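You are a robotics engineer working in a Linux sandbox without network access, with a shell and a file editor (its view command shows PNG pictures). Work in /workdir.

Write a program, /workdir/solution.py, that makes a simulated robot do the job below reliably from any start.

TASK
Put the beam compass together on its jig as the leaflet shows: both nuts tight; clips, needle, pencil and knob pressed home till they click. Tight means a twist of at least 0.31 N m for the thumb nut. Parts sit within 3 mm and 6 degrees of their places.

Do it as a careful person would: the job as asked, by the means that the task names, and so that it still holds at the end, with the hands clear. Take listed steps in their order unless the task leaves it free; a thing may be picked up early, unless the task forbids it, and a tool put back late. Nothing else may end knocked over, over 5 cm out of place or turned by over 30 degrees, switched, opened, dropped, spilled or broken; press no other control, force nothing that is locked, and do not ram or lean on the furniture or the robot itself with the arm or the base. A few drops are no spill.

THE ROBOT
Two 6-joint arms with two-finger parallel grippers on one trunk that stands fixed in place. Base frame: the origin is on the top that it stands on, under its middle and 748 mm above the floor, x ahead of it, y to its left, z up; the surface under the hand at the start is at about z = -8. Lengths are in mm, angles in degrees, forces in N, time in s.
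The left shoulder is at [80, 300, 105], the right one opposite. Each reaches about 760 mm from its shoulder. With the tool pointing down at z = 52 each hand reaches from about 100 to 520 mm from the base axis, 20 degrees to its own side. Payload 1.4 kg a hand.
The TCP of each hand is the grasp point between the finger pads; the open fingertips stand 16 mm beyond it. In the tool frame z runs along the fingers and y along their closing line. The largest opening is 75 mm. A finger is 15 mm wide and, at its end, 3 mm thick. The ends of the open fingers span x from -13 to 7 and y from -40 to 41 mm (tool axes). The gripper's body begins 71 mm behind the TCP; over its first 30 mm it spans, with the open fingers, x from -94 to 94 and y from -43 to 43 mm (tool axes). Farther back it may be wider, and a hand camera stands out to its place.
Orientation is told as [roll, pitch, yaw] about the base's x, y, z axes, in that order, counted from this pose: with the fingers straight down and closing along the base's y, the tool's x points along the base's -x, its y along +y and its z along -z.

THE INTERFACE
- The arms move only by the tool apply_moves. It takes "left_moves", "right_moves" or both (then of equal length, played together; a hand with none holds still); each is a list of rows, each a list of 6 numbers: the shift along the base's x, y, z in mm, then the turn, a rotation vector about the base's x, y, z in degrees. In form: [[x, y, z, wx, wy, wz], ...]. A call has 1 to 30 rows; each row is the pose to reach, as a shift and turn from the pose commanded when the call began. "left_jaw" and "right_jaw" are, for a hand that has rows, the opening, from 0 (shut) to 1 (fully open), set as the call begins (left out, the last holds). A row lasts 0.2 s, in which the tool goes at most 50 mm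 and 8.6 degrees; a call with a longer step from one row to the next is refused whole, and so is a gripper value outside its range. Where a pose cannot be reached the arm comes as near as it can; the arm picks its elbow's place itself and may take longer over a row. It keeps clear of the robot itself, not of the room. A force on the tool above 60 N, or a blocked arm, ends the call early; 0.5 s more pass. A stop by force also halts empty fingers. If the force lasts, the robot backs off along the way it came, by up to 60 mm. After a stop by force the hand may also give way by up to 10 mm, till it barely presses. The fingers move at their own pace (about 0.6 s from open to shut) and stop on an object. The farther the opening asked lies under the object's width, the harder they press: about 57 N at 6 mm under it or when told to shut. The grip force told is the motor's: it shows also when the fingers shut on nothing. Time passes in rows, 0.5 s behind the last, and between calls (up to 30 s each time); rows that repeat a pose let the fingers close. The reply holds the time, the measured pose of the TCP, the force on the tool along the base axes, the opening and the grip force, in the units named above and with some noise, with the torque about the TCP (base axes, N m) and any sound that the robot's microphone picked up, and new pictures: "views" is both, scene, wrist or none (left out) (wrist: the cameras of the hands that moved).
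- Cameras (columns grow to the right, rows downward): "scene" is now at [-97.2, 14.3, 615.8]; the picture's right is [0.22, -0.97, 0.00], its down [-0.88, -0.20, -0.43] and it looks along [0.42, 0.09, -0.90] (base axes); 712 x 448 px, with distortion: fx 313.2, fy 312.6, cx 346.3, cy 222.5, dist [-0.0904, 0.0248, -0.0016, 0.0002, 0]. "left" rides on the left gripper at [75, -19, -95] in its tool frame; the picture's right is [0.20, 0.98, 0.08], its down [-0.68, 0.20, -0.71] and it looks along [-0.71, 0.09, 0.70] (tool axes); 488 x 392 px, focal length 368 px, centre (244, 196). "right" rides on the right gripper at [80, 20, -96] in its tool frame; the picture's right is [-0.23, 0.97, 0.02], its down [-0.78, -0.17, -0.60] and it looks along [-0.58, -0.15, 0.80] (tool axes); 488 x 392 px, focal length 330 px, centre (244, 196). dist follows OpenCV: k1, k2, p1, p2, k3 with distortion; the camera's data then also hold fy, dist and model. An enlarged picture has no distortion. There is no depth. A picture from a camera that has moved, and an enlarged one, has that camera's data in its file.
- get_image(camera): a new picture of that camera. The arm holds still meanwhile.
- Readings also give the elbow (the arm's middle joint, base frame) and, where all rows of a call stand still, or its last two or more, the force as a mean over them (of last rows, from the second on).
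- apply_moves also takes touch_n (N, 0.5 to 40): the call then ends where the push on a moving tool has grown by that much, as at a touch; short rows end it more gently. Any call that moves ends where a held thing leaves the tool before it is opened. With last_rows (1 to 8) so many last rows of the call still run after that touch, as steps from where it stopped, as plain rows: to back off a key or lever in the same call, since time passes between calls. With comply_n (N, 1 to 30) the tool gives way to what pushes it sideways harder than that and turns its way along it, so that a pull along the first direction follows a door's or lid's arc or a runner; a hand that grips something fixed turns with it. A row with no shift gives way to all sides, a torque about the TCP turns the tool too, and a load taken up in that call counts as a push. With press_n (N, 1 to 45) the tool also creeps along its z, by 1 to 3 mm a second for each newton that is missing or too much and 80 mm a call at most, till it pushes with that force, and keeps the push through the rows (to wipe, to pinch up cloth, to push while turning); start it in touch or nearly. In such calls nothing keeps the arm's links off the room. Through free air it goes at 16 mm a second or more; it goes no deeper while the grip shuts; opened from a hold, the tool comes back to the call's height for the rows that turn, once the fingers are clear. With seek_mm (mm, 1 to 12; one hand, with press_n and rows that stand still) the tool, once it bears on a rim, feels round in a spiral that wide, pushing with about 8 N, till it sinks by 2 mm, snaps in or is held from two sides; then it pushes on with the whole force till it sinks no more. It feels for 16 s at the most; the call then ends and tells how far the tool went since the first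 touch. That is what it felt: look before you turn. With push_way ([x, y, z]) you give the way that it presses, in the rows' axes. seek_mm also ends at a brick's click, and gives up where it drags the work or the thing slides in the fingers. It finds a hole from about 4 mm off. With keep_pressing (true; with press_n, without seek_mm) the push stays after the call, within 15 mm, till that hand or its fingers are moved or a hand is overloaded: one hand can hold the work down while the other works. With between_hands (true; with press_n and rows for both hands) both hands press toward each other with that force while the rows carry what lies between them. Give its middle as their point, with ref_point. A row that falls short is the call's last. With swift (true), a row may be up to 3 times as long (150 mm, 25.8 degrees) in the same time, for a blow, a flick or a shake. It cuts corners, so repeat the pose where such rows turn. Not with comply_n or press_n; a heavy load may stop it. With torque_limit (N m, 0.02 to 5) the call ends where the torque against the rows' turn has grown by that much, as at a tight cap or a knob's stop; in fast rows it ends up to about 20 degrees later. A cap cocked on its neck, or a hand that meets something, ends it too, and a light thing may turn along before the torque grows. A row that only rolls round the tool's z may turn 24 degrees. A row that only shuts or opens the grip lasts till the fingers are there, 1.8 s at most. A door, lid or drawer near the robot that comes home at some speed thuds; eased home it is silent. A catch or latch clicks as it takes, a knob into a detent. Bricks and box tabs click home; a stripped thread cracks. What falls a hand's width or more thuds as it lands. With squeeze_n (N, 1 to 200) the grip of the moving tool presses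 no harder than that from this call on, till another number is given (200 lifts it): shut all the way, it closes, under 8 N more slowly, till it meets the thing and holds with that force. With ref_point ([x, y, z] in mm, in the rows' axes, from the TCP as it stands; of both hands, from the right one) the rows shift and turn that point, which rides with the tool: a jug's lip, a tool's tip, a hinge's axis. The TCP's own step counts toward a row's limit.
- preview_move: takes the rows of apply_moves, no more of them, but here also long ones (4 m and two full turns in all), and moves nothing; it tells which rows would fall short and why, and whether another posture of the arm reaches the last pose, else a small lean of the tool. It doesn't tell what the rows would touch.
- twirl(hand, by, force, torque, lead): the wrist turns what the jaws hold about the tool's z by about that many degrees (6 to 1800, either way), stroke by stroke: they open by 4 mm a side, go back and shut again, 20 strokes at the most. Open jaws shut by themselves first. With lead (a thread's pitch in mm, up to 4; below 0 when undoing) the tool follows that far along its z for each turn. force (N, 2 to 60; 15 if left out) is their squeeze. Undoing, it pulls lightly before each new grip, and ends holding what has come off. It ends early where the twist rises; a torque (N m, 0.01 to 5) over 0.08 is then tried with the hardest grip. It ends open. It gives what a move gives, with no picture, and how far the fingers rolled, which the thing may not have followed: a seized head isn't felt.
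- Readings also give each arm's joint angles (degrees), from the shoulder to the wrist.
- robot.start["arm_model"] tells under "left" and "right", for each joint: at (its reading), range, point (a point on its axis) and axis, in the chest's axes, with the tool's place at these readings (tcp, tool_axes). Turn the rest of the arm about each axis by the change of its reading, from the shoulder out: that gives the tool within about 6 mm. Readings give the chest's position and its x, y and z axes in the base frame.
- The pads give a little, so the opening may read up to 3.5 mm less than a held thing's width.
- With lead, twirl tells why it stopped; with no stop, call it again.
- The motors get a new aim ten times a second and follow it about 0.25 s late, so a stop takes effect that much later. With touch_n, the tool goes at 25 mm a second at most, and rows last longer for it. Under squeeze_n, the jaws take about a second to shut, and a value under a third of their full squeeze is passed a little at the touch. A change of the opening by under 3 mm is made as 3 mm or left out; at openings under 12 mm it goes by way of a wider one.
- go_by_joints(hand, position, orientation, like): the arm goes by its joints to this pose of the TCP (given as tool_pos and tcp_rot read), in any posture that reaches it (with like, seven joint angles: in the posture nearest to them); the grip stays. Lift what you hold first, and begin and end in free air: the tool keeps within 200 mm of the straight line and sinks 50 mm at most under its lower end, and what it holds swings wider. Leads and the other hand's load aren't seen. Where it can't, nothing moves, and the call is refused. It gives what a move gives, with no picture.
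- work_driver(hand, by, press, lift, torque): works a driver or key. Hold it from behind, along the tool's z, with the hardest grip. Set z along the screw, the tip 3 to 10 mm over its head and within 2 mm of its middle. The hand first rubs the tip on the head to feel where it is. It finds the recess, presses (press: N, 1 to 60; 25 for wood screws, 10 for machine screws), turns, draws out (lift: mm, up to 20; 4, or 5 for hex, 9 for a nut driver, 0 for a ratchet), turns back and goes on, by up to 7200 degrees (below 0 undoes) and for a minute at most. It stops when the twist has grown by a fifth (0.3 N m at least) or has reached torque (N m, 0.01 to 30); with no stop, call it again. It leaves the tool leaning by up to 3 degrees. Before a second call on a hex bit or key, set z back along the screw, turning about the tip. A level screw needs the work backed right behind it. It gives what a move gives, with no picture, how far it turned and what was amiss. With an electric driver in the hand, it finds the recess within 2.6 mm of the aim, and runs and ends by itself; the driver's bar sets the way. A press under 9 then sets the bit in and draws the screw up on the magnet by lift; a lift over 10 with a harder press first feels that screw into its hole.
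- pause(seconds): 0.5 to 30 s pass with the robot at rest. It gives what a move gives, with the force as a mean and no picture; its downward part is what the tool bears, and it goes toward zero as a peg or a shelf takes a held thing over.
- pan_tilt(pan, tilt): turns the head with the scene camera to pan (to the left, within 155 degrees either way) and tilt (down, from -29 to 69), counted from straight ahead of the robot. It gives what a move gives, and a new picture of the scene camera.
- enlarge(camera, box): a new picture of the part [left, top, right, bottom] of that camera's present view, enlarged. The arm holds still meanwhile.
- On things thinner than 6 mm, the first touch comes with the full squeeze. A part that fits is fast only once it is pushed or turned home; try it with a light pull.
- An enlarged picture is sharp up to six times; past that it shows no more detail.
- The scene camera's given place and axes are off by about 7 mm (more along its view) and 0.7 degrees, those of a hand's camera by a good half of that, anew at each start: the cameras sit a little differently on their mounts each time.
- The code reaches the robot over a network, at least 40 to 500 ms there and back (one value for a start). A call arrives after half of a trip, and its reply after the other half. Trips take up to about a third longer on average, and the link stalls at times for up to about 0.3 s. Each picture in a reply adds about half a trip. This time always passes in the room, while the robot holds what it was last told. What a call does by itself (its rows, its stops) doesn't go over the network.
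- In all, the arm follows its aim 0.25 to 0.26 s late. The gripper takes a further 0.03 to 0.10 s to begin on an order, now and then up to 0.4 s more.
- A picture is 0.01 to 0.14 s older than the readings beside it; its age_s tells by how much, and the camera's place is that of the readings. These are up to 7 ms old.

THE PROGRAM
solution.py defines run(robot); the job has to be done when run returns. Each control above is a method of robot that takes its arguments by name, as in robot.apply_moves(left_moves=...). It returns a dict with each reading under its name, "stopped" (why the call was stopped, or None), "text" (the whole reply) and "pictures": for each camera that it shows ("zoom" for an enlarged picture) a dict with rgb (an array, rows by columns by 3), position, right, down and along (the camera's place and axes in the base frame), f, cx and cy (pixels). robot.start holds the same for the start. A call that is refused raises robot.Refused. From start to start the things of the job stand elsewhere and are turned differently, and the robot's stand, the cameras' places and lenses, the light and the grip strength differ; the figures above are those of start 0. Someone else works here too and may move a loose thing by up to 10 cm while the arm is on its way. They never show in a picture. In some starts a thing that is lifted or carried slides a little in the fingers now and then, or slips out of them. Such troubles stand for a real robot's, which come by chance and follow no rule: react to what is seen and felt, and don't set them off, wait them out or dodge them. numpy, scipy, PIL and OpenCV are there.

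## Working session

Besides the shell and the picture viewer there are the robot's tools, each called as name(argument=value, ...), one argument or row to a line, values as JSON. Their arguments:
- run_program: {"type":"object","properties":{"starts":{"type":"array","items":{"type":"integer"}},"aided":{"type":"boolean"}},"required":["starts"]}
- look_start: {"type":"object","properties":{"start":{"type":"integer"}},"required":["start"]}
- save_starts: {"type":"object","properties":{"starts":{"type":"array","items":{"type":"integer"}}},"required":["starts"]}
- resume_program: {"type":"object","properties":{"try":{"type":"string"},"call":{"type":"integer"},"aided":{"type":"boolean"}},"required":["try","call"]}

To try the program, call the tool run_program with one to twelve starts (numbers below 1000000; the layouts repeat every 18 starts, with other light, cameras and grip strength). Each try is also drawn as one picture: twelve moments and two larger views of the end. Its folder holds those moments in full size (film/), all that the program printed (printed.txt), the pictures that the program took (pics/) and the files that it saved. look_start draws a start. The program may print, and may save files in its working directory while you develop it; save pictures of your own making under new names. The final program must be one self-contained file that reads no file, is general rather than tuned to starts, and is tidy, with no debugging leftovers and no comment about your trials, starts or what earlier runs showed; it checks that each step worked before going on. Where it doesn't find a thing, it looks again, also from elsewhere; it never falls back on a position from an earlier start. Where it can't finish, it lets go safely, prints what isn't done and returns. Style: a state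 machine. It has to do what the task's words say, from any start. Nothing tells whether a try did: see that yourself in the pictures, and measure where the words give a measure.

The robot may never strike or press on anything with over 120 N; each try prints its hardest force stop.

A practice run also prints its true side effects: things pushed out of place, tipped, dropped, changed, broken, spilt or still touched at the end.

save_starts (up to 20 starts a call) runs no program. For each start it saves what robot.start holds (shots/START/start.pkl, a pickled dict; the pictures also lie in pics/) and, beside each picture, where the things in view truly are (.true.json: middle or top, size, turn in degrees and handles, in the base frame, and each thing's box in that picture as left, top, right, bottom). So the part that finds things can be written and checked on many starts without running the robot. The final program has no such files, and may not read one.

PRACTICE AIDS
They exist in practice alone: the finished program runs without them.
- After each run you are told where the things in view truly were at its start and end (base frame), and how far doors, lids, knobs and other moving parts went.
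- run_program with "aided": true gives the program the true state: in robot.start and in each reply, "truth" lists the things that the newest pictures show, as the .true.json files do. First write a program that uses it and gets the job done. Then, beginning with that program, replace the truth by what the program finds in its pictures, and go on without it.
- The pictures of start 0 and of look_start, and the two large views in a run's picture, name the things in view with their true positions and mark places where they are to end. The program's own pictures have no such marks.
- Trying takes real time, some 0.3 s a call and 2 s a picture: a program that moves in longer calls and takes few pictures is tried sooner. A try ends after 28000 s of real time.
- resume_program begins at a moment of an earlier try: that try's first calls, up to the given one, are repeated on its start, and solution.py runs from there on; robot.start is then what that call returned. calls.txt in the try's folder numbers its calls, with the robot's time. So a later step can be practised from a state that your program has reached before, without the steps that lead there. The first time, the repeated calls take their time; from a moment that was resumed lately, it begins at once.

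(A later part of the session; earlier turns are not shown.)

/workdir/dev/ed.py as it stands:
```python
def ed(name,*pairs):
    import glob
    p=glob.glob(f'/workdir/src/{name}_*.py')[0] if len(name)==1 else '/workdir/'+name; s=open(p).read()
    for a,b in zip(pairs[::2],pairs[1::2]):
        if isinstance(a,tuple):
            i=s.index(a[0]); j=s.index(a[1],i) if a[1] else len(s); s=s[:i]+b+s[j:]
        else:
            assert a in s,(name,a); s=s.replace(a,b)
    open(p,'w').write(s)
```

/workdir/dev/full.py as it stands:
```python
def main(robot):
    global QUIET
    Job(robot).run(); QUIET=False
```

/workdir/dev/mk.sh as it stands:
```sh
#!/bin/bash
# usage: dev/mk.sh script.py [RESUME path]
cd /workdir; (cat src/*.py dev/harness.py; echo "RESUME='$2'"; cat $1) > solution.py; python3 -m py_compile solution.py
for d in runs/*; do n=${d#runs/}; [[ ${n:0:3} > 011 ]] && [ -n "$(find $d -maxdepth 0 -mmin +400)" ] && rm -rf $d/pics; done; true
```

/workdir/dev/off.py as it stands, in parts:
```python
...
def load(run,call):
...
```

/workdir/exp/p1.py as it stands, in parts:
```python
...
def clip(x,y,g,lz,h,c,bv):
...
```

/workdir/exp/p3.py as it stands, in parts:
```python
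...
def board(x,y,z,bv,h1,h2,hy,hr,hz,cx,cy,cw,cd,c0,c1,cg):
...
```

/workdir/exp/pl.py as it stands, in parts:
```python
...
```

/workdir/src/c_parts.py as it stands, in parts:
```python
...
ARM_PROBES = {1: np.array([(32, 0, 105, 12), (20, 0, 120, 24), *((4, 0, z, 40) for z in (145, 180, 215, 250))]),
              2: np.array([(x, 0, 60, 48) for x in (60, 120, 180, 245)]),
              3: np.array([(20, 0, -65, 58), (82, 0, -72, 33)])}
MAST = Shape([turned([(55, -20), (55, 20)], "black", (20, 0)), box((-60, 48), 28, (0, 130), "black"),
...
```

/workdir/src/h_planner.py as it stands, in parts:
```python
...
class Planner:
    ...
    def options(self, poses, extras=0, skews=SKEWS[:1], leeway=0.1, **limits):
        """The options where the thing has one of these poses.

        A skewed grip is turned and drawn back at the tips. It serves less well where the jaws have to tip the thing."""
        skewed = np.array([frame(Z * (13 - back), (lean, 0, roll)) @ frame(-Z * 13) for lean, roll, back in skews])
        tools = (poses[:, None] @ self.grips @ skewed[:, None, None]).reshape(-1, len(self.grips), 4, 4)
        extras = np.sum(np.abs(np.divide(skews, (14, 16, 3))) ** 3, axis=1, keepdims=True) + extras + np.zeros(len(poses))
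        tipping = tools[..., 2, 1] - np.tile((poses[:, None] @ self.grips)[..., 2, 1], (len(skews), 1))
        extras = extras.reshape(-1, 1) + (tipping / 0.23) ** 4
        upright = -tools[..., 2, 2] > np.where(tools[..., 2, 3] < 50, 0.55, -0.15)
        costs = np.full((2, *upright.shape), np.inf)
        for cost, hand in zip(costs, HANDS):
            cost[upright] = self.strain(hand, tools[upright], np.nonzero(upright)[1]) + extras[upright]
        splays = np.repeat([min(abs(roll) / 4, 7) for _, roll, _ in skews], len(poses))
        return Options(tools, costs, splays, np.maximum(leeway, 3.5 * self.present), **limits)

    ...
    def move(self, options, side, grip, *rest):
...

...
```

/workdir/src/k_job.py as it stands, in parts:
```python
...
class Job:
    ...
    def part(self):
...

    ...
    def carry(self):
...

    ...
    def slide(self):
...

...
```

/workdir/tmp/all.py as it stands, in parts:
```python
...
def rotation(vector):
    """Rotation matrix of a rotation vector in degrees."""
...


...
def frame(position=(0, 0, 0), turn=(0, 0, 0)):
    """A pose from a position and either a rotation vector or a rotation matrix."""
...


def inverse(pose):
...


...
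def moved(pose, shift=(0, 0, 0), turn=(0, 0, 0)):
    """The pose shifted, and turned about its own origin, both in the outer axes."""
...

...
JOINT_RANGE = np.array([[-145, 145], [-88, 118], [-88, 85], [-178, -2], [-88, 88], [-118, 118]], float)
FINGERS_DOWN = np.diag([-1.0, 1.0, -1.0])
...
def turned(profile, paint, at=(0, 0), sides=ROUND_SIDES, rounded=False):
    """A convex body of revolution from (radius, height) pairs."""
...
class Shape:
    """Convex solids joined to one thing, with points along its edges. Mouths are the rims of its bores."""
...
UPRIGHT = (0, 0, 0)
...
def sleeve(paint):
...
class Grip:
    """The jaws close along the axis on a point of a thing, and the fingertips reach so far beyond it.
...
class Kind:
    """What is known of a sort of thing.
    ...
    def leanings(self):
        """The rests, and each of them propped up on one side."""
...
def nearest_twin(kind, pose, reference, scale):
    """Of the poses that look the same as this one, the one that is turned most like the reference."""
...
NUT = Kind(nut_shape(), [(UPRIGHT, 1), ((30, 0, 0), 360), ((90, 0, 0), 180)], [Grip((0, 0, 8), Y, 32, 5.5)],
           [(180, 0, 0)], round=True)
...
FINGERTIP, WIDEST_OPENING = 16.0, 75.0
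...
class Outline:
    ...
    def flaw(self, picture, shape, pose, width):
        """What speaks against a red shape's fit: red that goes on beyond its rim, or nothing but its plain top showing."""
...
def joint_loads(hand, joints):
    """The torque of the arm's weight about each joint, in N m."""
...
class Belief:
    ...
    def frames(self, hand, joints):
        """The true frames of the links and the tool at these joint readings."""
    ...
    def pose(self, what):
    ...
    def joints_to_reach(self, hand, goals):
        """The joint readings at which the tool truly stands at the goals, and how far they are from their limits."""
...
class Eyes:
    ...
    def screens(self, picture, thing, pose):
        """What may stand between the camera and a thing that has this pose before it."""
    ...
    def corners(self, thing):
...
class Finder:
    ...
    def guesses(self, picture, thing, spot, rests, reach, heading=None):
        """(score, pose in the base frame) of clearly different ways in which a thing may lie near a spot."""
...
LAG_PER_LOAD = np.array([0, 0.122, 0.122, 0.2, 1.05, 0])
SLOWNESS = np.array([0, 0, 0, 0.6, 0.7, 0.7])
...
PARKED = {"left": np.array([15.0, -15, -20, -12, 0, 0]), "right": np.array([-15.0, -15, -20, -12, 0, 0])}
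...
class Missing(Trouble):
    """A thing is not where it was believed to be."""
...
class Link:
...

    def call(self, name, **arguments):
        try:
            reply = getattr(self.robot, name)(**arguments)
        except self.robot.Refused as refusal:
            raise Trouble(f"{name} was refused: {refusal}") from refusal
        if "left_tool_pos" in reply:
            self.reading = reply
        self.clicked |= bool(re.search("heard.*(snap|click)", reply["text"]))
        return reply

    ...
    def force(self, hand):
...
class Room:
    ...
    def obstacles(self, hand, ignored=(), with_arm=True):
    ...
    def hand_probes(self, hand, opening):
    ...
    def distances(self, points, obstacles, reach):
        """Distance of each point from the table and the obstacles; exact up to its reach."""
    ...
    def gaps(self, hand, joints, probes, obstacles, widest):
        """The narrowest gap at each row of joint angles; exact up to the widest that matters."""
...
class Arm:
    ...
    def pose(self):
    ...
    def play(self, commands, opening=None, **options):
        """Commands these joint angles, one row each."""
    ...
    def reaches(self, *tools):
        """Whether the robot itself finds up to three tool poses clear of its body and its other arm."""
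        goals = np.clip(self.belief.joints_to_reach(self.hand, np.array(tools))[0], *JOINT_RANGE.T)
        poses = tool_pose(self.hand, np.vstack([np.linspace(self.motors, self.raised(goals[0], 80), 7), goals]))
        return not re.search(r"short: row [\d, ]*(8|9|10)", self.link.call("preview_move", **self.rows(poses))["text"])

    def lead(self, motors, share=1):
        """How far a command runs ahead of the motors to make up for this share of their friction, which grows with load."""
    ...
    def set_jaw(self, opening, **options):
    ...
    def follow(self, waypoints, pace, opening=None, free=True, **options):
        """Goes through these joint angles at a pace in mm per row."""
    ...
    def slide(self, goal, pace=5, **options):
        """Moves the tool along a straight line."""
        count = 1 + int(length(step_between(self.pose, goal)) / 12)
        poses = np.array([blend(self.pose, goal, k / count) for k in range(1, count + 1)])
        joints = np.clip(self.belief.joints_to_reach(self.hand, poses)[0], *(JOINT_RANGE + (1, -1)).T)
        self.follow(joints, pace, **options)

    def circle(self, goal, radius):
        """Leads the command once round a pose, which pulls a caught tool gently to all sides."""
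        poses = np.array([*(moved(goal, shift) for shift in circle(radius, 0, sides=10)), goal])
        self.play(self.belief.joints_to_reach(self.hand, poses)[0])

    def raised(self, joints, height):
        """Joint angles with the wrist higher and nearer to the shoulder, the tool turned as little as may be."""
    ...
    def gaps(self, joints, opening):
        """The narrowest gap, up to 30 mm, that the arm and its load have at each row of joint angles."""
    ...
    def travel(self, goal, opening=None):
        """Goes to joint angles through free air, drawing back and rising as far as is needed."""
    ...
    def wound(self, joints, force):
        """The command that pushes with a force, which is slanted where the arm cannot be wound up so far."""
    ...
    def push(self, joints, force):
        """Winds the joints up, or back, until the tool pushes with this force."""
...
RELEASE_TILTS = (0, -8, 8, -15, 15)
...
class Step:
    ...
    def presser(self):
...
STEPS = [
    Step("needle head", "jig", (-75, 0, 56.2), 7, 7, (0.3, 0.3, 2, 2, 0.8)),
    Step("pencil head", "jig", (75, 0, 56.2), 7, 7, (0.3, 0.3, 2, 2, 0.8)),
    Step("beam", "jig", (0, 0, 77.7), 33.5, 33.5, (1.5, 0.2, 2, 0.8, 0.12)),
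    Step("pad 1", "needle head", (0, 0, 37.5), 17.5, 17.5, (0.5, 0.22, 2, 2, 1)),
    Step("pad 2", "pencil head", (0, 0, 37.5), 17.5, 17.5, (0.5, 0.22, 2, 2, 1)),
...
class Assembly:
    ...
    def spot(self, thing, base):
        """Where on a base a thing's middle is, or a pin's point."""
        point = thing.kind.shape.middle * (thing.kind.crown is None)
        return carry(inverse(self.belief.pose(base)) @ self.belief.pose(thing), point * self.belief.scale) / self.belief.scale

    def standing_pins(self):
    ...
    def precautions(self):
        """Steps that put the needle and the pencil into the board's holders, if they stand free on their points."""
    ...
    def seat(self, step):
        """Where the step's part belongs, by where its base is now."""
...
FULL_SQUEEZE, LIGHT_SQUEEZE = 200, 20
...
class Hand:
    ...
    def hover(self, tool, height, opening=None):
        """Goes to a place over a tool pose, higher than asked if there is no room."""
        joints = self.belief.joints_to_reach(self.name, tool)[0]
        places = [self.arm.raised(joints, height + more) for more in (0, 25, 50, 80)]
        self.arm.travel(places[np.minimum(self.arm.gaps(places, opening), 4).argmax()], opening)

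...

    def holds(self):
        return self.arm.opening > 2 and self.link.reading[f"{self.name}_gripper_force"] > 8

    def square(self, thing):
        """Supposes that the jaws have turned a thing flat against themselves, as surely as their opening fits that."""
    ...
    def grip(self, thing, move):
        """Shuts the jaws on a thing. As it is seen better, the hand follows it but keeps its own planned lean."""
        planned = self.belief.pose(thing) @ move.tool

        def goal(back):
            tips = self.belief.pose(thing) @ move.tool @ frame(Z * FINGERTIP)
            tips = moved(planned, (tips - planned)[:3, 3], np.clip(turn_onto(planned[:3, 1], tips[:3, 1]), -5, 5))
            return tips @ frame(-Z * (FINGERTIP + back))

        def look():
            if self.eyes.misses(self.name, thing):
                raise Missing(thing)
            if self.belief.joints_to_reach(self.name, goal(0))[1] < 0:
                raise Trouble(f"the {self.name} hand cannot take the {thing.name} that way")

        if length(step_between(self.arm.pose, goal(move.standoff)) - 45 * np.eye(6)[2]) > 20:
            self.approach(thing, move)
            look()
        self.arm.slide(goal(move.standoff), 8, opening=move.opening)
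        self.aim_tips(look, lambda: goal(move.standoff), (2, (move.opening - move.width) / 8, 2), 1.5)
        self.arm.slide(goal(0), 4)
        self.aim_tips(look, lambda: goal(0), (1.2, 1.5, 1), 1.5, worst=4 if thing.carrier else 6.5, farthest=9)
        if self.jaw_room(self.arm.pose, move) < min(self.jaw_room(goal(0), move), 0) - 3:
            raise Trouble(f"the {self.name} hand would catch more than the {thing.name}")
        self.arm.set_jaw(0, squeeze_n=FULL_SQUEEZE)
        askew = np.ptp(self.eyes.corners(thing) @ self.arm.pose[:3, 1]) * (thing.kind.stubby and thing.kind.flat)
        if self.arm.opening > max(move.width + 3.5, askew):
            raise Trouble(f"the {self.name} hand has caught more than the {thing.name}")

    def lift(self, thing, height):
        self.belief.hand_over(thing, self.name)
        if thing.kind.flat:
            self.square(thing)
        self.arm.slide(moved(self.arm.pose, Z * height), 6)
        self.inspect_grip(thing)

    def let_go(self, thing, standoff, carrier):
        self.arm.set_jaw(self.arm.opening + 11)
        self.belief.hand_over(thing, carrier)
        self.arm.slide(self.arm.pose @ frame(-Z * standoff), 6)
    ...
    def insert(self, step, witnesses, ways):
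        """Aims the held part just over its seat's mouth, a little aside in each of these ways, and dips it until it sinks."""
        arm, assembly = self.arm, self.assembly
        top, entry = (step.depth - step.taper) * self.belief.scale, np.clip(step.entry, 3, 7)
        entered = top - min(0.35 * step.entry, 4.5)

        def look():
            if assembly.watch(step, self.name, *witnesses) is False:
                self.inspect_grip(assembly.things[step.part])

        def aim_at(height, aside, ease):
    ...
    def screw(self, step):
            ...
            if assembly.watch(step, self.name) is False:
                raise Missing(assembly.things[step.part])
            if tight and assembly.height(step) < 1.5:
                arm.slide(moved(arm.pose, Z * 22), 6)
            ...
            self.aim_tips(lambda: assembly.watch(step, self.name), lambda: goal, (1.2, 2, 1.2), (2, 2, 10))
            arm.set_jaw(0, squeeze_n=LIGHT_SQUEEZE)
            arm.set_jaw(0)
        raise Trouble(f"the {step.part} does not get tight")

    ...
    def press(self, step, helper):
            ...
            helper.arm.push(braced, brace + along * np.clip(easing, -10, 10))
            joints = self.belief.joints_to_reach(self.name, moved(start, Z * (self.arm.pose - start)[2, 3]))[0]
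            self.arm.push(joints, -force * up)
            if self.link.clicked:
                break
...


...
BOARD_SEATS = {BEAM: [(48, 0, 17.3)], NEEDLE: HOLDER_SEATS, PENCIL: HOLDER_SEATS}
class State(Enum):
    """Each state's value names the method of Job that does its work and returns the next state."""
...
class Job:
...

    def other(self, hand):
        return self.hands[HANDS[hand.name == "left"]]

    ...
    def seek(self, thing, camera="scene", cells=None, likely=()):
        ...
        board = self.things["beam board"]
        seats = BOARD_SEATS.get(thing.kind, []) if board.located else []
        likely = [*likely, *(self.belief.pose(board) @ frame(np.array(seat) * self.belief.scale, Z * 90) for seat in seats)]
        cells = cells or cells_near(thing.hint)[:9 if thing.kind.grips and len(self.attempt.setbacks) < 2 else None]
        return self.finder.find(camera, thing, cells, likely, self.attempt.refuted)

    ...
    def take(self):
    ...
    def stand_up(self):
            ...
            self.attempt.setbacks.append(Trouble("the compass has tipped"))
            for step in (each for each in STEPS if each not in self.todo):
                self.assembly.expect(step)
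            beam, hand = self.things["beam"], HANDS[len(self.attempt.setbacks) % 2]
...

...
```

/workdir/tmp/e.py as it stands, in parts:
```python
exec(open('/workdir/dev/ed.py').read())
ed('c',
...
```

View /workdir/tmp/a.png

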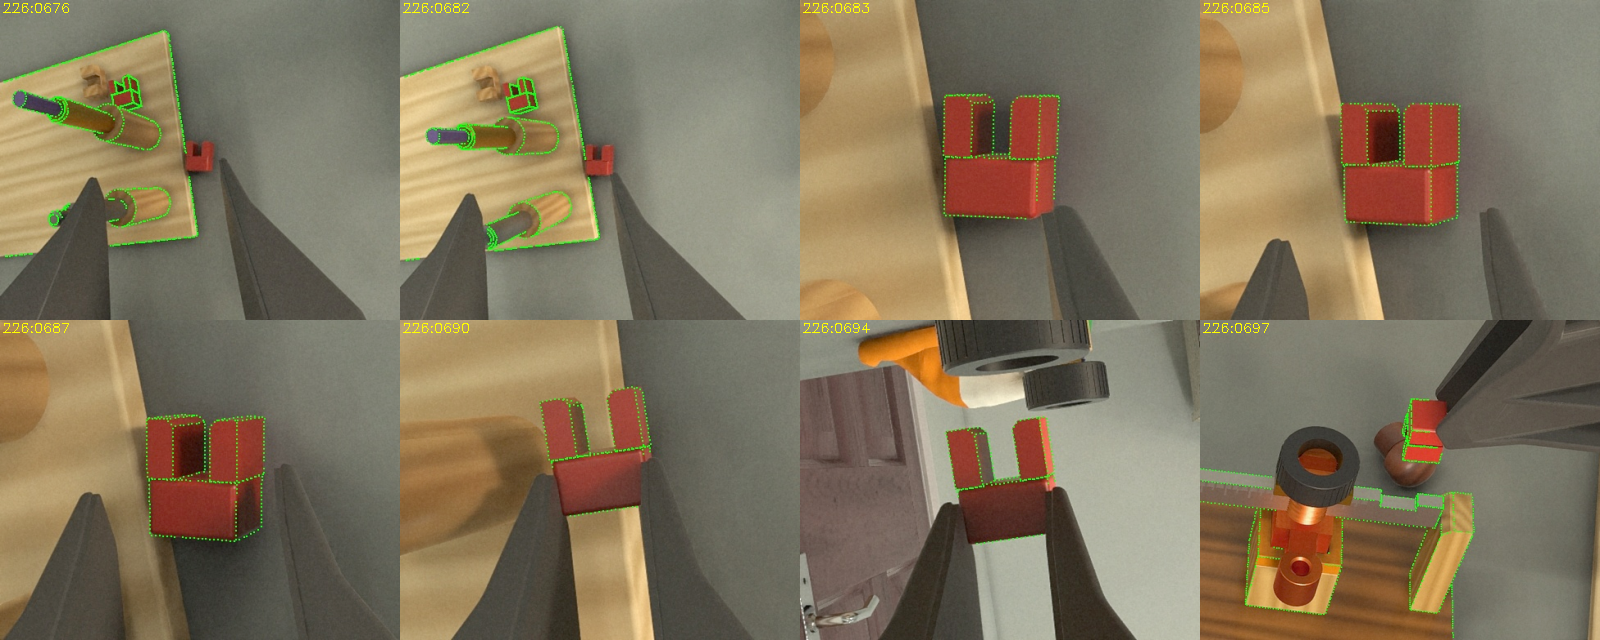

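```bash
cd /workdir && sed -n 1,74p src/a_geometry.py; cat src/e_belief.py; awk 'length>120{n++} length>125{m++} END{print n,m}' src/*.py
```

```text
import contextlib
import itertools
import math
import re
from dataclasses import dataclass, field
from enum import Enum
from functools import lru_cache

import cv2
import numpy as np

cv2.setNumThreads(1)


# --------------------------------------------------------------------------- poses

X, Y, Z = np.eye(3)


def unit(v):
    v = np.asarray(v, float)
    return v / np.maximum(np.linalg.norm(v, axis=-1, keepdims=True), 1e-12)


def length(v):
    return float(np.linalg.norm(v))


def angle_between(a, b):
    return math.degrees(math.acos(np.clip(unit(a) @ unit(b), -1, 1)))


def rotation(vector):
    """Rotation matrix of a rotation vector in degrees."""
    return cv2.Rodrigues(np.radians(np.asarray(vector, float)))[0]


def rotation_vector(matrix):
    skew = np.array([matrix[2, 1] - matrix[1, 2], matrix[0, 2] - matrix[2, 0], matrix[1, 0] - matrix[0, 1]]) / 2
    sine, cosine = length(skew), (np.trace(matrix[:3, :3]) - 1) / 2
    if cosine < -0.99:
        return np.degrees(cv2.Rodrigues(np.ascontiguousarray(matrix[:3, :3]))[0].ravel())
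    return np.degrees(skew * (math.atan2(sine, cosine) / sine if sine > 1e-9 else 1))


def turn_onto(a, b):
    """The shortest turn, as a rotation vector, that takes direction a to direction b."""
    axis = np.cross(a, b)
    if length(axis) < 1e-9:
        axis = np.cross(a, X if abs(a[0]) < 0.9 * length(a) else Y)
    return unit(axis) * angle_between(a, b)


def frame(position=(0, 0, 0), turn=(0, 0, 0)):
    """A pose from a position and either a rotation vector or a rotation matrix."""
    pose = np.eye(4)
    pose[:3, :3] = turn if np.ndim(turn) == 2 else rotation(turn)
    pose[:3, 3] = position
    return pose


def inverse(pose):
    return frame(-pose[:3, :3].T @ pose[:3, 3], pose[:3, :3].T)


def carry(pose, points):
    return np.asarray(points, float) @ pose[:3, :3].T + pose[:3, 3]


def moved(pose, shift=(0, 0, 0), turn=(0, 0, 0)):
    """The pose shifted, and turned about its own origin, both in the outer axes."""
    return frame(pose[:3, 3] + shift, rotation(turn) @ pose[:3, :3])




# --------------------------------------------------------------------------- where everything is believed to be

LINK_MASSES = ((1, 1.47, (0, 0, 132)), (2, 0.98, (122, 0, 54)), (3, 0.47, (0, 0, -55)), (4, 0.4, (0, 0, 0)),
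               (5, 0.7, (0, 0, -75)))
BACKLASH = np.array([0.14, 0.02, 0.02, 0.05, 0.07, 0.1])
JOINT_PLAY = np.array([0.08, 0.05, 0.06, 0.1, 0.12, 0.16])


@dataclass(eq=False)
class Thing:
    """A thing's pose counts from its carrier: a hand, another thing, or with none the base frame.

    While it has no pose, the search for it begins at the hint."""
    name: str
    kind: Kind
    carrier: object = None
    pose: np.ndarray = None
    hint: np.ndarray = field(default_factory=lambda: 320 * X)

    @property
    def located(self):
        return self.pose is not None and (self.carrier in (None, *HANDS) or self.carrier.located)


def spread(shift, turn):
    """Covariance of a pose from standard deviations in mm and degrees, each one number or three."""
    return np.diag(np.r_[np.broadcast_to(shift, 3), np.broadcast_to(turn, 3)] ** 2.0)


def twists(pose):
    """Maps a small shift and turn in the pose's own axes to the same motion about the base frame's origin."""
    axes, matrix = pose[:3, :3], np.zeros((6, 6))
    matrix[:3, :3] = matrix[3:, 3:] = axes
    matrix[:3, 3:] = np.radians(np.cross(pose[:3, 3], axes.T).T)
    return matrix


def joint_loads(hand, joints):
    """The torque of the arm's weight about each joint, in N m."""
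    frames, loads = link_frames(hand, joints), np.zeros(np.shape(joints))
    axes = joint_axes(frames)
    for link, mass, middle in LINK_MASSES:
        lever = (frames[..., link, :3, :] @ (*middle, 1))[..., None, :] - frames[..., :6, :3, 3]
        torques = 0.00981 * mass * (axes[..., 1] * lever[..., 0] - axes[..., 0] * lever[..., 1])
        loads[..., :link + 1] += torques[..., :link + 1]
    return loads


def turned_spread(axes, covariance):
    both = np.kron(np.eye(2), axes)
    return both @ covariance @ both.T


class Belief:
    """One Kalman filter over the kit's size, the errors of the arms and cameras, and the poses of all things."""

    def __init__(self, things):
        self.things, self.slots, self.joints, self.links, self.placed = things, {}, {}, {}, {}
        unknowns = [("scale", [0.045], 1), ("scene", [5, 5, 9, 0.6, 0.6, 0.6], 0)]
        for hand in HANDS:
            unknowns += [((hand, "foot"), [5, 5, 5, 0.8, 0.8, 0.1], 0), ((hand, "joints"), [1.5, 1.5, 2, 3, 2, 3], 0),
                         ((hand, "sag"), [0, 0.06, 0.08, 0.3, 0.4, 0], [0, 0.05, 0.1, 0.2, 0.7, 0]),
                         ((hand, "play"), JOINT_PLAY, 0), ((hand, "camera"), [2.6, 2.6, 4.6, 0.35, 0.35, 0.35], 0)]
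        for thing in things:
            unknowns += [(thing, np.ones(6), 0), ((thing, "size"), [0.001 + 0.08 / thing.kind.shape.radius], 0)]
        self.values = np.concatenate([np.broadcast_to(value, len(sigma)) for _, sigma, value in unknowns]) * 1.0
        self.covariance = np.diag(np.concatenate([sigma for _, sigma, _ in unknowns]) ** 2)
        for (name, sigma, _), end in zip(unknowns, np.cumsum([len(sigma) for _, sigma, _ in unknowns])):
            self.slots[name] = slice(end - len(sigma), end)
        self.first_values, self.first_covariance = self.values.copy(), self.covariance.copy()

    @property
    def scale(self):
        return self.values[0]

    def size(self, thing):
        return (self.scale if thing.kind.scaled else 1) + self.values[self.slots[thing, "size"].start]

    def located(self):
        return [thing for thing in self.things if thing.located]

    def loosen(self, name, covariance):
        self.covariance[self.slots[name], self.slots[name]] += covariance

    def freedom(self, thing, shift, turn):
        """Covariance of a thing's unseen motion, in its own axes.

        One that rests hardly tilts or rises, and a flat one in the jaws only slides along them."""
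        if thing.carrier not in HANDS:
            shift = np.multiply(shift, (1, 1, 0.3 if thing.carrier is None and thing.kind.stubby else 1))
            return turned_spread(self.pose(thing)[:3, :3].T, spread(shift, (0.2 * turn, 0.2 * turn, turn)))
        if thing.kind.flat:
            return turned_spread(thing.pose[:3, :3].T, spread((shift, 0.05, shift), (0.05, turn, 0.05)))
        return spread(shift, turn)

    def stir(self, thing, shift, turn):
        self.loosen(thing, self.freedom(thing, shift, turn))

    def forget(self, owner, *names):
        for slot in (self.slots[owner, name] for name in names):
            self.values[slot], self.placed = self.first_values[slot], {}
            self.covariance[slot], self.covariance[:, slot] = self.first_covariance[slot], self.first_covariance[:, slot]

    def doubt_errors(self, hand, share):
        """Takes back some trust in what has been learnt about an arm."""
        for name in ("foot", "joints", "sag"):
            slot = self.slots[hand, name]
            self.loosen((hand, name), share ** 2 * self.first_covariance[slot, slot])

    def read_joints(self, hand, joints):
        """Takes new joint readings. The farther the arm went, the more of its small errors are forgotten."""
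        travel = np.abs(joints - self.joints.get(hand, joints))
        self.joints[hand], self.placed = joints, {}
        self.links[hand] = np.clip(self.links.get(hand, joints), joints - BACKLASH, joints + BACKLASH)
        slot, kept = self.slots[hand, "play"], 0.95 * np.exp(-travel / 0.7 - travel.max() / 30)
        self.values[slot] *= kept
        self.covariance[slot] *= kept[:, None]
        self.covariance[:, slot] *= kept
        self.loosen((hand, "play"), np.diag((1 - kept ** 2) * JOINT_PLAY ** 2))
        self.loosen((hand, "joints"), np.diag(travel * 0.006 ** 2))
        self.loosen((hand, "foot"), spread(0.02, 0.001) * travel.max())

    def corrected(self, pose, slopes, name):
        """A pose with one of the filter's corrections applied, and its twist per unit of each unknown."""
        slot, slopes = self.slots[name], slopes + np.zeros((6, len(self.values)))
        pose = pose @ frame(self.values[slot][:3], self.values[slot][3:])
        slopes[:, slot] = twists(pose)
        return pose, slopes

    def joint_errors(self, hand, joints):
        offset, sag, play = (self.values[self.slots[hand, name]] for name in ("joints", "sag", "play"))
        return offset + sag * joint_loads(hand, joints) + play

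    def footing(self, hand):
        """The motion that takes an arm from where it is meant to stand to where it does, with slopes."""
        foot, slopes = self.corrected(frame(ARM_FOOT[hand]), 0, (hand, "foot"))
        return foot @ frame(-ARM_FOOT[hand]), slopes

    def frames(self, hand, joints):
        """The true frames of the links and the tool at these joint readings."""
        return self.footing(hand)[0] @ link_frames(hand, joints + self.joint_errors(hand, joints))

    def true_tool(self, hand, joints):
        frames, slopes = self.frames(hand, joints), self.footing(hand)[1]
        for name, factor in (("joints", 1), ("play", 1), ("sag", joint_loads(hand, joints))):
            slopes[:, self.slots[hand, name]] = joint_slopes(frames, 0) * factor
        return frames[6], slopes

    def place(self, what):
        """Pose and slopes of a hand's tool or of a thing."""
        if what not in self.placed:
            if what is None:
                self.placed[what] = np.eye(4), np.zeros((6, len(self.values)))
            elif what in HANDS:
                self.placed[what] = self.true_tool(what, self.links[what])
            else:
                pose, slopes = self.place(what.carrier)
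                self.placed[what] = self.corrected(pose @ what.pose, slopes, what)
        return self.placed[what]

    def pose(self, what):
        return self.place(what)[0]

    def camera(self, name, mount):
        """Pose and slopes of a camera; its mount is the pose that is read, on the tool or in the base frame."""
        if name == "scene":
            return self.corrected(mount, 0, name)
        pose, slopes = self.place(name)
        return self.corrected(pose @ mount, slopes, (name, "camera"))

    def joints_to_reach(self, hand, goals):
        """The joint readings at which the tool truly stands at the goals, and how far they are from their limits."""
        joints, stretch = joints_for(hand, inverse(self.footing(hand)[0]) @ goals)
        joints = joints - self.joint_errors(hand, joints - self.values[self.slots[hand, "joints"]])
        margins = np.minimum(joints - JOINT_RANGE[:, 0], JOINT_RANGE[:, 1] - joints).min(axis=-1)
        return joints, np.minimum(margins, stretch / 2)

    def put(self, thing, pose, covariance, carrier=None):
        """Starts afresh with a thing; pose and covariance are in the carrier's axes."""
        slot = self.slots[thing]
        thing.carrier, thing.pose, self.placed = carrier, pose, {}
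        self.values[slot] = self.covariance[slot] = self.covariance[:, slot] = 0
        self.loosen(thing, turned_spread(pose[:3, :3].T, covariance))

    @contextlib.contextmanager
    def shifted(self, things, shift):
        """Supposes for a while that loose things stand so far from where they do."""
        for thing in things:
            thing.pose, self.placed = moved(thing.pose, shift), {}
        try:
            yield
        finally:
            for thing in things:
                thing.pose, self.placed = moved(thing.pose, -shift), {}

    def lose(self, thing):
        if thing.located:
            thing.hint = self.pose(thing)[:3, 3]
        thing.carrier = thing.pose = None
        self.forget(thing, "size")

    def hand_over(self, thing, carrier):
        """Lets a thing ride with another carrier from now on."""
        (pose, slopes), (base, base_slopes) = self.place(thing), self.place(carrier)
        change = np.eye(len(self.values))
        change[self.slots[thing]] = np.linalg.solve(twists(pose), slopes - base_slopes)
        self.covariance = change @ self.covariance @ change.T
        self.values[self.slots[thing]] = 0
        thing.carrier, thing.pose, self.placed = carrier, inverse(base) @ pose, {}

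    def relative(self, viewer, what):
        """A thing or tool as seen from a viewer's pose and slopes, in units of its nominal size, with slopes."""
        (eye, eye_slopes), (pose, slopes) = viewer, self.place(what)
        seen = inverse(eye) @ pose
        slopes = np.linalg.solve(twists(frame(pose[:3, 3], eye[:3, :3])), slopes - eye_slopes)
        if what not in HANDS:
            size = self.size(what)
            seen[:3, 3] /= size
            slopes[:3, self.slots[what, "size"].start] -= seen[:3, 3]
            slopes[:3, self.slots["scale"].start] -= seen[:3, 3] * what.kind.scaled
            slopes[:3] /= size
        return seen, slopes

    def doubt(self, slopes):
        return slopes @ self.covariance @ slopes.T

    def absorb(self, predict, pose, information, pull=np.zeros(6)):
        """Takes in a measured pose; predict gives that pose, with slopes, by the present values."""
        soften = np.linalg.inv(np.eye(6) + information @ spread(0.05, 0.03))
        information, pull, before = soften @ information, soften @ pull, self.values
        for _ in range(3):
            seen, slopes = predict()
            gain = self.covariance @ slopes.T @ np.linalg.inv(np.eye(6) + information @ self.doubt(slopes))
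            news = step_between(seen, pose) + slopes @ (self.values - before)
            values = before + gain @ (information @ news + pull)
            change, self.values, self.placed = np.abs(values - self.values).max(), values, {}
            if change < 0.5:
                break
        self.covariance = self.covariance - gain @ information @ slopes @ self.covariance
        self.covariance = (self.covariance + self.covariance.T) / 2
        for thing in self.located():
            slot = self.slots[thing]
            thing.pose = thing.pose @ frame(self.values[slot][:3], self.values[slot][3:])
            self.values[slot] = 0
36 7
```

```bash
cd /workdir && cat > exp/ua2.py <<'E'
exec(open('/workdir/dev/off.py').read())
J=load('053:230',523); B=J.belief; h='left'; a=J.hands[h].arm; T=J.move.target@inverse(J.part.pose); q=B.joints_to_reach(h,T)[0]; F=B.frames(h,q); print(q.round(1),T[:3,3].round())
obs=J.room.obstacles(h,[J.part]); nm=lambda ob:([x.name for x in J.things.values() if x.kind.shape is ob[0] and np.allclose(B.pose(x),ob[1])] or ['fit'])[0]
P={**ARM_PROBES,6:J.room.hand_probes(h,a.opening)}
for l,b in P.items():
    pts=carry(F[l],b[:,:3]); G=np.array([J.room.distances(pts,[ob],150)-b[:,3] for ob in obs]); G[:,(b[:,2]>0)&(l==6)]=99; i,j=np.unravel_index(G.argmin(),G.shape); print('   link',l,round(G.min(),1),nm(obs[i]),b[j].round(),pts[j].round())
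print(carry(inverse(F[2])@F[6],[J.eyes.mount[h][:3,3]]))
E
python3 exp/ua2.py; grep -h -o 'the [a-z]* [a-z ]* leant on [a-z ,]*[0-9]* N' runs/0[3-5]*/log.txt | sed 's/, up to.*//' | sort | uniq -c; grep -l 'leant' runs/0[3-5]*/log.txt
```

```text
[-26.6  41.7  -6.3 -24.6 -30.   64.1] [340.  31.  15.]
   link 1 43.9 fit [ 20   0 120  24] [159. 251. 177.]
   link 2 86.9 leaflet [245   0  60  48] [443. 112. 205.]
   link 3 5.5 leaflet [ 82   0 -72  33] [502.  84. 118.]
   link 6 8.6 jig [-21.  20.  -2.   1.] [340.  59.   5.]
[[ 245.17 -143.15  -19.35]]
     11 the left forearm leant on something
     10 the right forearm leant on something
     10 the right upper arm leant on something
runs/030_start3/log.txt
runs/030_start5/log.txt
runs/038_start132/log.txt
runs/038_start135/log.txt
runs/039_start133/log.txt
runs/041_start154/log.txt
runs/053_start227/log.txt
runs/053_start230/log.txt
```

```bash
cd /workdir && python3 - <<'E'
exec(open('/workdir/dev/ed.py').read())
ed('c','(82, 0, -72, 33)','(82, 0, -72, 38)')
ed('j','''        self.arm.set_jaw(0, squeeze_n=FULL_SQUEEZE)
        askew =''','''        self.shut(gently=thing.kind.stubby and thing.carrier is None)
        askew =''','''    def holds(self):
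''','''    def shut(self, gently=False):
        for _ in range(1 + gently):
            self.arm.set_jaw(0, squeeze_n=LIGHT_SQUEEZE if gently else FULL_SQUEEZE)

    def holds(self):
''','''        if thing.kind.flat:
            self.square(thing)
        self.arm.slide(moved(self.arm.pose, Z * height), 6)
''','''        self.arm.slide(moved(self.arm.pose, Z * height), 6)
        if thing.kind.stubby:
            self.shut()
        if thing.kind.flat:
            self.square(thing)
''','''            arm.set_jaw(0, squeeze_n=LIGHT_SQUEEZE)
            arm.set_jaw(0)
''','''            self.shut(gently=True)
''','''        self.arm.set_jaw(0, squeeze_n=FULL_SQUEEZE)
        for force''','''        self.shut()
        for force''')
E
awk 'length>120{print FILENAME":"FNR": "$0}' src/*.py
```

```text
src/c_parts.py:72:     return Shape([turned([(0.2, 0), (3.4, 18.8)], "mirror"), turned([(3.4, 18.8), (3.4, 52.6)], "purple"), sleeve("brass"),
src/c_parts.py:159:     return Kind(shape, [(UPRIGHT, 1), ((90, 0, 0), 360)], [Grip((0, 0, 80), Y, 12, 10), Grip((0, 0, 80), Y, 12, 4, 2.5)],
src/d_vision.py:33:         ranges = ranges * np.float32([[1, 1], [0.5, 1.2], [0.4, 1.5]]) + np.float32([[-14, 5 + 7 * (paint == "brown")], [0, 0.02], [0, 0]])
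src/d_vision.py:133:         """What speaks against a red shape's fit: red that goes on beyond its rim, or nothing but its plain top showing."""
src/d_vision.py:182:     """Slides each pose over the picture, by up to reach pixels, avoiding taken areas. Gives (score, pose), best first."""
src/e_belief.py:104:             self.covariance[slot], self.covariance[:, slot] = self.first_covariance[slot], self.first_covariance[:, slot]
src/f_eyes.py:115:                 screens.append((shape, np.diag([1 / scale] * 3 + [1]) @ inverse(seen) @ np.diag([size] * 3 + [1]), grown))
src/f_eyes.py:257:         others = self.guesses(picture, thing, spot, kind.leanings(), 20, pose[:3, 0] if kind.shape.radius > 100 else None)
src/g_arms.py:230:         """How far a command runs ahead of the motors to make up for this share of their friction, which grows with load."""
src/g_arms.py:232:         return share * self.ways * (np.where(self.ways > 0, self.lags[1], self.lags[-1]) + np.abs(loaded)) - 0.28 * loaded
src/g_arms.py:256:             self.ways, reached, idle = np.where(step, np.sign(step), self.ways), reached + step, np.where(step, 0, idle + 1)
src/g_arms.py:258:             commands.append(motors + self.lead(motors, np.where(idle > dwell, 0.3, 1)) + np.clip(SLOWNESS * step, -1, 1))
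src/g_arms.py:292:         back = np.clip(self.belief.joints_to_reach(self.hand, self.pose @ frame(-45 * Z))[0], *(JOINT_RANGE + (1, -1)).T)
src/g_arms.py:295:             path = np.vstack([np.linspace(a, b, 3 + int(np.abs(b - a).max() / 3)) for a, b in zip(corners, corners[1:])])
src/g_arms.py:361:         wound, back = self.wound(self.belief.joints_to_reach(self.hand, tool)[0], -force * Z), tool @ frame(-Z * standoff)
src/h_planner.py:55:     """Tool poses in the thing's frame; of each the width between the fingers, the way back that clears it, and its flaw."""
src/h_planner.py:136:         extras = np.sum(np.abs(np.divide(skews, (14, 16, 3))) ** 3, axis=1, keepdims=True) + extras + np.zeros(len(poses))
src/h_planner.py:152:             gaps[some] = self.room.gaps(hand, self.belief.joints_to_reach(hand, tools[some])[0], probes, self.obstacles, 5)
src/h_planner.py:162:         joints, best, openings = self.belief.joints_to_reach(hand, tools)[0], np.full(len(tools), np.inf), np.zeros(len(tools))
src/h_planner.py:189:         """Poses in which the thing can stand on the jig's base or on the table by it, and whether that is the dark base."""
src/h_planner.py:206:                 poses = np.vstack([pose @ self.twins @ frame(turn=Y * tilt * (1 + abs(pose[2, 0]))) for tilt in RELEASE_TILTS])
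src/i_assembly.py:63:         return carry(inverse(self.belief.pose(base)) @ self.belief.pose(thing), point * self.belief.scale) / self.belief.scale
src/j_hands.py:78:             self.arm.travel(views[(np.linalg.norm(views - PARKED[self.name], axis=1) - 10 * free).argmin()], WIDEST_OPENING)
src/j_hands.py:104:         It leaves off where the hand is held up, rather than push on. Gives the last miss as a share of what is allowed."""
src/j_hands.py:218:         """Leads a pin, which stays in its holder, bit by bit along a shift or until it is held up. Gives the shift made."""
src/j_hands.py:241:         """Aims the held part just over its seat's mouth, a little aside in each of these ways, and dips it until it sinks."""
src/j_hands.py:279:         """Lets the entered part down as far as it goes without force. Where it sticks, the hand leans on it and stirs."""
src/j_hands.py:324:         grip = inverse(nearest_twin(NUT, self.belief.pose(assembly.things[step.part]), frame(), self.belief.scale)) @ arm.pose
src/j_hands.py:325:         regrips = [frame(3.5 * Z, rotation(-Y * lean) @ FINGERS_DOWN) @ frame(-Z * FINGERTIP) for lean in range(0, 25, 4)]
src/k_job.py:109:         likely = [*likely, *(self.belief.pose(board) @ frame(np.array(seat) * self.belief.scale, Z * 90) for seat in seats)]
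src/k_job.py:149:         """Has the beam board slid away until the pins' turn, if that makes an awkward part easier to take. True if so."""
src/k_job.py:169:         """The joint angles at which the working hand got into trouble or, if it never set out, those it was bound for."""
src/k_job.py:190:         if self.step not in STEPS and len(self.attempt.setbacks) + self.attempt.stops > 2 * (self.step.fastening == "slide"):
src/k_job.py:193:             if self.step in STEPS and not self.step.taper and all(step.part != each.part for each in self.helping_steps):
src/k_job.py:234:             likely = [self.assembly.seat(self.step) @ frame(Z * self.step.rest)] if self.attempt.origin is not None else []
src/k_job.py:349:         clips = [step.part for step in STEPS if step.base == "beam" and step.presser != presser.name and step not in self.todo]
```

```bash
cd /workdir && sed -n 26,40p src/d_vision.py && python3 - <<'E'
exec(open('/workdir/dev/ed.py').read())
ed('c','''"purple"), sleeve("brass"),
                  turned([(3.4, 96.6)''','''"purple"),
                  sleeve("brass"), turned([(3.4, 96.6)''',
'''    return Kind(shape, [(UPRIGHT, 1), ((90, 0, 0), 360)], [Grip((0, 0, 80), Y, 12, 10), Grip((0, 0, 80), Y, 12, 4, 2.5)],
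                stands=((90, 0, 0),), crown=Shape(shape.solids[-2:], spacing=1), round=True)''',
'''    grips = [Grip((0, 0, 80), Y, 12, 10), Grip((0, 0, 80), Y, 12, 4, 2.5)]
    return Kind(shape, [(UPRIGHT, 1), ((90, 0, 0), 360)], grips, stands=((90, 0, 0),),
                crown=Shape(shape.solids[-2:], spacing=1), round=True)''')
ed('d','''        ranges = ranges * np.float32([[1, 1], [0.5, 1.2], [0.4, 1.5]]) + np.float32([[-14, 5 + 7 * (paint == "brown")], [0, 0.02], [0, 0]])
''','''        ranges = ranges * np.float32([[1, 1], [0.5, 1.2], [0.4, 1.5]])
        ranges += np.float32([[-14, 5 + 7 * (paint == "brown")], [0, 0.02], [0, 0]])
''','''red that goes on beyond its rim, or nothing but its plain top showing.''','''red that goes on beyond its rim, or only its plain top showing.''',
'''Slides each pose over the picture, by up to reach pixels, avoiding taken areas. Gives (score, pose), best first.''',
'''Slides each pose over the picture by up to reach pixels, off taken areas. Gives (score, pose), best first.''')
ed('e','''            self.covariance[slot], self.covariance[:, slot] = self.first_covariance[slot], self.first_covariance[:, slot]
''','''            self.covariance[slot] = self.first_covariance[slot]
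            self.covariance[:, slot] = self.first_covariance[:, slot]
''')
ed('f','''                screens.append((shape, np.diag([1 / scale] * 3 + [1]) @ inverse(seen) @ np.diag([size] * 3 + [1]), grown))
''','''                to_shape = np.diag([1 / scale] * 3 + [1]) @ inverse(seen) @ np.diag([size] * 3 + [1])
                screens.append((shape, to_shape, grown))
''','''        others = self.guesses(picture, thing, spot, kind.leanings(), 20, pose[:3, 0] if kind.shape.radius > 100 else None)
''','''        heading = pose[:3, 0] if kind.shape.radius > 100 else None
        others = self.guesses(picture, thing, spot, kind.leanings(), 20, heading)
''')
ed('g','''        """How far a command runs ahead of the motors to make up for this share of their friction, which grows with load."""
        loaded = LAG_PER_LOAD * joint_loads(self.hand, motors)
        return share * self.ways * (np.where(self.ways > 0, self.lags[1], self.lags[-1]) + np.abs(loaded)) - 0.28 * loaded
''','''        """How far a command leads the motors to make up for this share of their friction, which grows with load."""
        lags = np.where(self.ways > 0, self.lags[1], self.lags[-1])
        loaded = LAG_PER_LOAD * joint_loads(self.hand, motors)
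        return share * self.ways * (lags + np.abs(loaded)) - 0.28 * loaded
''','''            self.ways, reached, idle = np.where(step, np.sign(step), self.ways), reached + step, np.where(step, 0, idle + 1)
''','''            self.ways = np.where(step, np.sign(step), self.ways)
            reached, idle = reached + step, np.where(step, 0, idle + 1)
''','''            commands.append(motors + self.lead(motors, np.where(idle > dwell, 0.3, 1)) + np.clip(SLOWNESS * step, -1, 1))
''','''            lead = self.lead(motors, np.where(idle > dwell, 0.3, 1)) + np.clip(SLOWNESS * step, -1, 1)
            commands.append(motors + lead)
''','''        back = np.clip(self.belief.joints_to_reach(self.hand, self.pose @ frame(-45 * Z))[0], *(JOINT_RANGE + (1, -1)).T)
''','''        back = self.joints_at(self.pose @ frame(-45 * Z), 1)
''','''        joints = np.clip(self.belief.joints_to_reach(self.hand, poses)[0], *(JOINT_RANGE + (1, -1)).T)
        self.follow(joints, pace, **options)
''','''        self.follow(self.joints_at(poses, 1), pace, **options)
''','''        goals = np.clip(self.belief.joints_to_reach(self.hand, np.array(tools))[0], *JOINT_RANGE.T)
''','''        goals = self.joints_at(np.array(tools), 0)
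''','''        self.play(self.belief.joints_to_reach(self.hand, poses)[0])
''','''        self.play(self.joints_at(poses))
''','''self.wound(self.belief.joints_to_reach(self.hand, tool)[0], -force * Z)''','''self.wound(self.joints_at(tool), -force * Z)''',
'''    def call(self, name, **arguments):
        reply = self.link.call(name, **arguments)
''','''    def joints_at(self, tools, margin=-np.inf):
        """The joint angles for true tool poses, kept by a margin within their range."""
        return np.clip(self.belief.joints_to_reach(self.hand, tools)[0], *(JOINT_RANGE + (margin, -margin)).T)

    def call(self, name, **arguments):
        reply = self.link.call(name, **arguments)
''','''            path = np.vstack([np.linspace(a, b, 3 + int(np.abs(b - a).max() / 3)) for a, b in zip(corners, corners[1:])])
''','''            path = np.vstack([np.linspace(a, b, 3 + int(np.abs(b - a).max() / 3))
                              for a, b in zip(corners, corners[1:])])
''')
ed('h','''Tool poses in the thing's frame; of each the width between the fingers, the way back that clears it, and its flaw.''',
'''Tool poses in the thing's frame; of each the jaws' width, the way back that clears the thing, and its flaw.''',
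'''        extras = np.sum(np.abs(np.divide(skews, (14, 16, 3))) ** 3, axis=1, keepdims=True) + extras + np.zeros(len(poses))
''','''        skewing = np.sum(np.abs(np.divide(skews, (14, 16, 3))) ** 3, axis=1, keepdims=True)
''','''        extras = extras.reshape(-1, 1) + (tipping''','''        extras = (skewing + extras + np.zeros(len(poses))).reshape(-1, 1) + (tipping''',
'''            gaps[some] = self.room.gaps(hand, self.belief.joints_to_reach(hand, tools[some])[0], probes, self.obstacles, 5)
''','''            joints = self.belief.joints_to_reach(hand, tools[some])[0]
            gaps[some] = self.room.gaps(hand, joints, probes, self.obstacles, 5)
''','''        joints, best, openings = self.belief.joints_to_reach(hand, tools)[0], np.full(len(tools), np.inf), np.zeros(len(tools))
''','''        joints = self.belief.joints_to_reach(hand, tools)[0]
        best, openings = np.full(len(tools), np.inf), np.zeros(len(tools))
''','''Poses in which the thing can stand on the jig's base or on the table by it, and whether that is the dark base.''',
'''Poses in which the thing can stand on the jig's dark base or on the table, and whether it is the base.''',
'''                poses = np.vstack([pose @ self.twins @ frame(turn=Y * tilt * (1 + abs(pose[2, 0]))) for tilt in RELEASE_TILTS])
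''','''                tilts = np.multiply(RELEASE_TILTS, 1 + abs(pose[2, 0]))
                poses = np.vstack([pose @ self.twins @ frame(turn=Y * tilt) for tilt in tilts])
''')
ed('i','''        point = thing.kind.shape.middle * (thing.kind.crown is None)
        return carry(inverse(self.belief.pose(base)) @ self.belief.pose(thing), point * self.belief.scale) / self.belief.scale
''','''        belief, point = self.belief, thing.kind.shape.middle * (thing.kind.crown is None)
        return carry(inverse(belief.pose(base)) @ belief.pose(thing), point * belief.scale) / belief.scale
''')
ed('j','''            self.arm.travel(views[(np.linalg.norm(views - PARKED[self.name], axis=1) - 10 * free).argmin()], WIDEST_OPENING)
''','''            costs = np.linalg.norm(views - PARKED[self.name], axis=1) - 10 * free
            self.arm.travel(views[costs.argmin()], WIDEST_OPENING)
''','''It leaves off where the hand is held up, rather than push on. Gives the last miss as a share of what is allowed.''',
'''It leaves off where the hand is held up. Gives the last miss as a share of what is allowed.''',
'''Leads a pin, which stays in its holder, bit by bit along a shift or until it is held up. Gives the shift made.''',
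'''Leads a pin in its holder bit by bit along a shift, or until it is held up. Gives the shift made.''',
'''Aims the held part just over its seat's mouth, a little aside in each of these ways, and dips it until it sinks.''',
'''Aims the held part over its seat's mouth, a little aside in each of these ways, and dips it till it sinks.''',
'''Lets the entered part down as far as it goes without force. Where it sticks, the hand leans on it and stirs.''',
'''Lets the entered part down as far as it goes freely. Where it sticks, the hand leans on it and stirs.''',
'''        grip = inverse(nearest_twin(NUT, self.belief.pose(assembly.things[step.part]), frame(), self.belief.scale)) @ arm.pose
        regrips = [frame(3.5 * Z, rotation(-Y * lean) @ FINGERS_DOWN) @ frame(-Z * FINGERTIP) for lean in range(0, 25, 4)]
''','''        grip = inverse(nearest_twin(NUT, self.belief.pose(nut), frame(), self.belief.scale)) @ arm.pose
        regrips = [frame(3.5 * Z, rotation(-Y * lean) @ FINGERS_DOWN) @ frame(-Z * FINGERTIP)
                   for lean in range(0, 25, 4)]
''','''        arm, assembly = self.arm, self.assembly
        grip = ''','''        arm, assembly, nut = self.arm, self.assembly, self.assembly.things[step.part]
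        grip = ''','''                raise Missing(assembly.things[step.part])
''','''                raise Missing(nut)
''','''        joints = self.belief.joints_to_reach(self.name, tool)[0]
        places = [self.arm.raised(joints, height + more)''','''        places = [self.arm.raised(self.arm.joints_at(tool), height + more)''',
'''        joints = self.belief.joints_to_reach(self.name, tool)[0]
        return self.room.gaps(self.name, joints, probes''','''        return self.room.gaps(self.name, self.arm.joints_at(tool), probes''',
'''            joints = self.belief.joints_to_reach(self.name, moved(start, Z * (self.arm.pose - start)[2, 3]))[0]
            self.arm.push(joints, -force * up)
''','''            self.arm.push(self.arm.joints_at(moved(start, Z * (self.arm.pose - start)[2, 3])), -force * up)
''')
ed('k','''        seats = BOARD_SEATS.get(thing.kind, []) if board.located else []
        likely = [*likely, *(self.belief.pose(board) @ frame(np.array(seat) * self.belief.scale, Z * 90) for seat in seats)]
''','''        seats = np.multiply(BOARD_SEATS.get(thing.kind, []) if board.located else [], self.belief.scale)
        likely = [*likely, *(self.belief.pose(board) @ frame(seat, Z * 90) for seat in seats)]
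''','''Has the beam board slid away until the pins' turn, if that makes an awkward part easier to take. True if so.''',
'''Has the beam board slid away until the pins' turn, if that frees an awkward part. True if so.''',
'''The joint angles at which the working hand got into trouble or, if it never set out, those it was bound for.''',
'''The joint angles at which the hand got into trouble or, if it never set out, those it was bound for.''',
'''        if self.step not in STEPS and len(self.attempt.setbacks) + self.attempt.stops > 2 * (self.step.fastening == "slide"):
            return State.END_STEP
        for step in self.assembly.precautions():
            if self.step in STEPS and not self.step.taper and all(step.part != each.part for each in self.helping_steps):
''','''        patience = 2 if self.step.fastening == "slide" else 0
        if self.step not in STEPS and len(self.attempt.setbacks) + self.attempt.stops > patience:
            return State.END_STEP
        handled = [step.part for step in self.helping_steps]
        for step in self.assembly.precautions():
            if self.step in STEPS and not self.step.taper and step.part not in handled:
''','''            likely = [self.assembly.seat(self.step) @ frame(Z * self.step.rest)] if self.attempt.origin is not None else []
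''','''            likely = [] if self.attempt.origin is None else [self.assembly.seat(self.step) @ frame(Z * self.step.rest)]
''','''        clips = [step.part for step in STEPS if step.base == "beam" and step.presser != presser.name and step not in self.todo]
''','''        clips = [step.part for step in self.done if step.base == "beam" and step.presser != presser.name]
''','''            for step in (each for each in STEPS if each not in self.todo):
''','''            for step in self.done:
''','''    def other(self, hand):
''','''    @property
    def done(self):
        return [step for step in STEPS if step not in self.todo]

    def other(self, hand):
''')
E
awk 'length>120{print FILENAME":"FNR": "$0}' src/*.py; cat src/*.py > tmp/all.py; python3 -m py_compile tmp/all.py; python3 exp/pl.py 053:225@211 053:221@902; cp -r src bak/src_056; dev/mk.sh dev/full.py; sync
```

```text
    return np.degrees(np.arctan2(b, a)), cv2.magnitude(a, b) / (total + 12), np.maximum.reduce(cv2.split(rgb))


def likeness(colours, paint, glossy):
    """From 0 to 1: how well hue, saturation and brightness suit a paint, which gloss may wash out."""
    ranges, result = np.float32(PAINTS[paint]), 1
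    if glossy:
        ranges = ranges * np.float32([[1, 1], [0.5, 1.2], [0.4, 1.5]]) + np.float32([[-14, 5 + 7 * (paint == "brown")], [0, 0.02], [0, 0]])
    for value, (low, high), ramp in zip(colours, ranges, (7, 0.06, 25)):
        result = result * np.clip(1 - np.maximum(low - value, value - high) / ramp, 0, 1)
    return result


class Picture:
    """A picture without distortion, balanced to the camera's white."""
053:225@211 needle head left set_down cost 27.8 moves 2 width 17 open 37 skew 0 lean 1/0 up [ 1.  0. -0.] -> [1. 0. 0.] [344. 335.  21.] cpu 5
053:221@902 clip 2 right set_down cost 25.0 moves 2 width 15 open 42 skew 35 lean 37/37 up [-1. -0. -0.] -> [-0.3  0.5  0.8] [151.   8. -11.] cpu 5
```

run_program(
  starts=[220,222,223,228,229,231,232,233,239,244,245,248],
)

```text
start 220: the simulator could not run this start; take another

start 222: the simulator could not run this start; take another

start 223: the simulator could not run this start; take another

start 228: the simulator could not run this start; take another

start 229: the simulator could not run this start; take another

start 231: the simulator could not run this start; take another

start 232: the simulator could not run this start; take another

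start 233: the simulator could not run this start; take another

start 239: the simulator could not run this start; take another

start 244: the simulator could not run this start; take another

start 245: the simulator could not run this start; take another

start 248: the simulator could not run this start; take another
```

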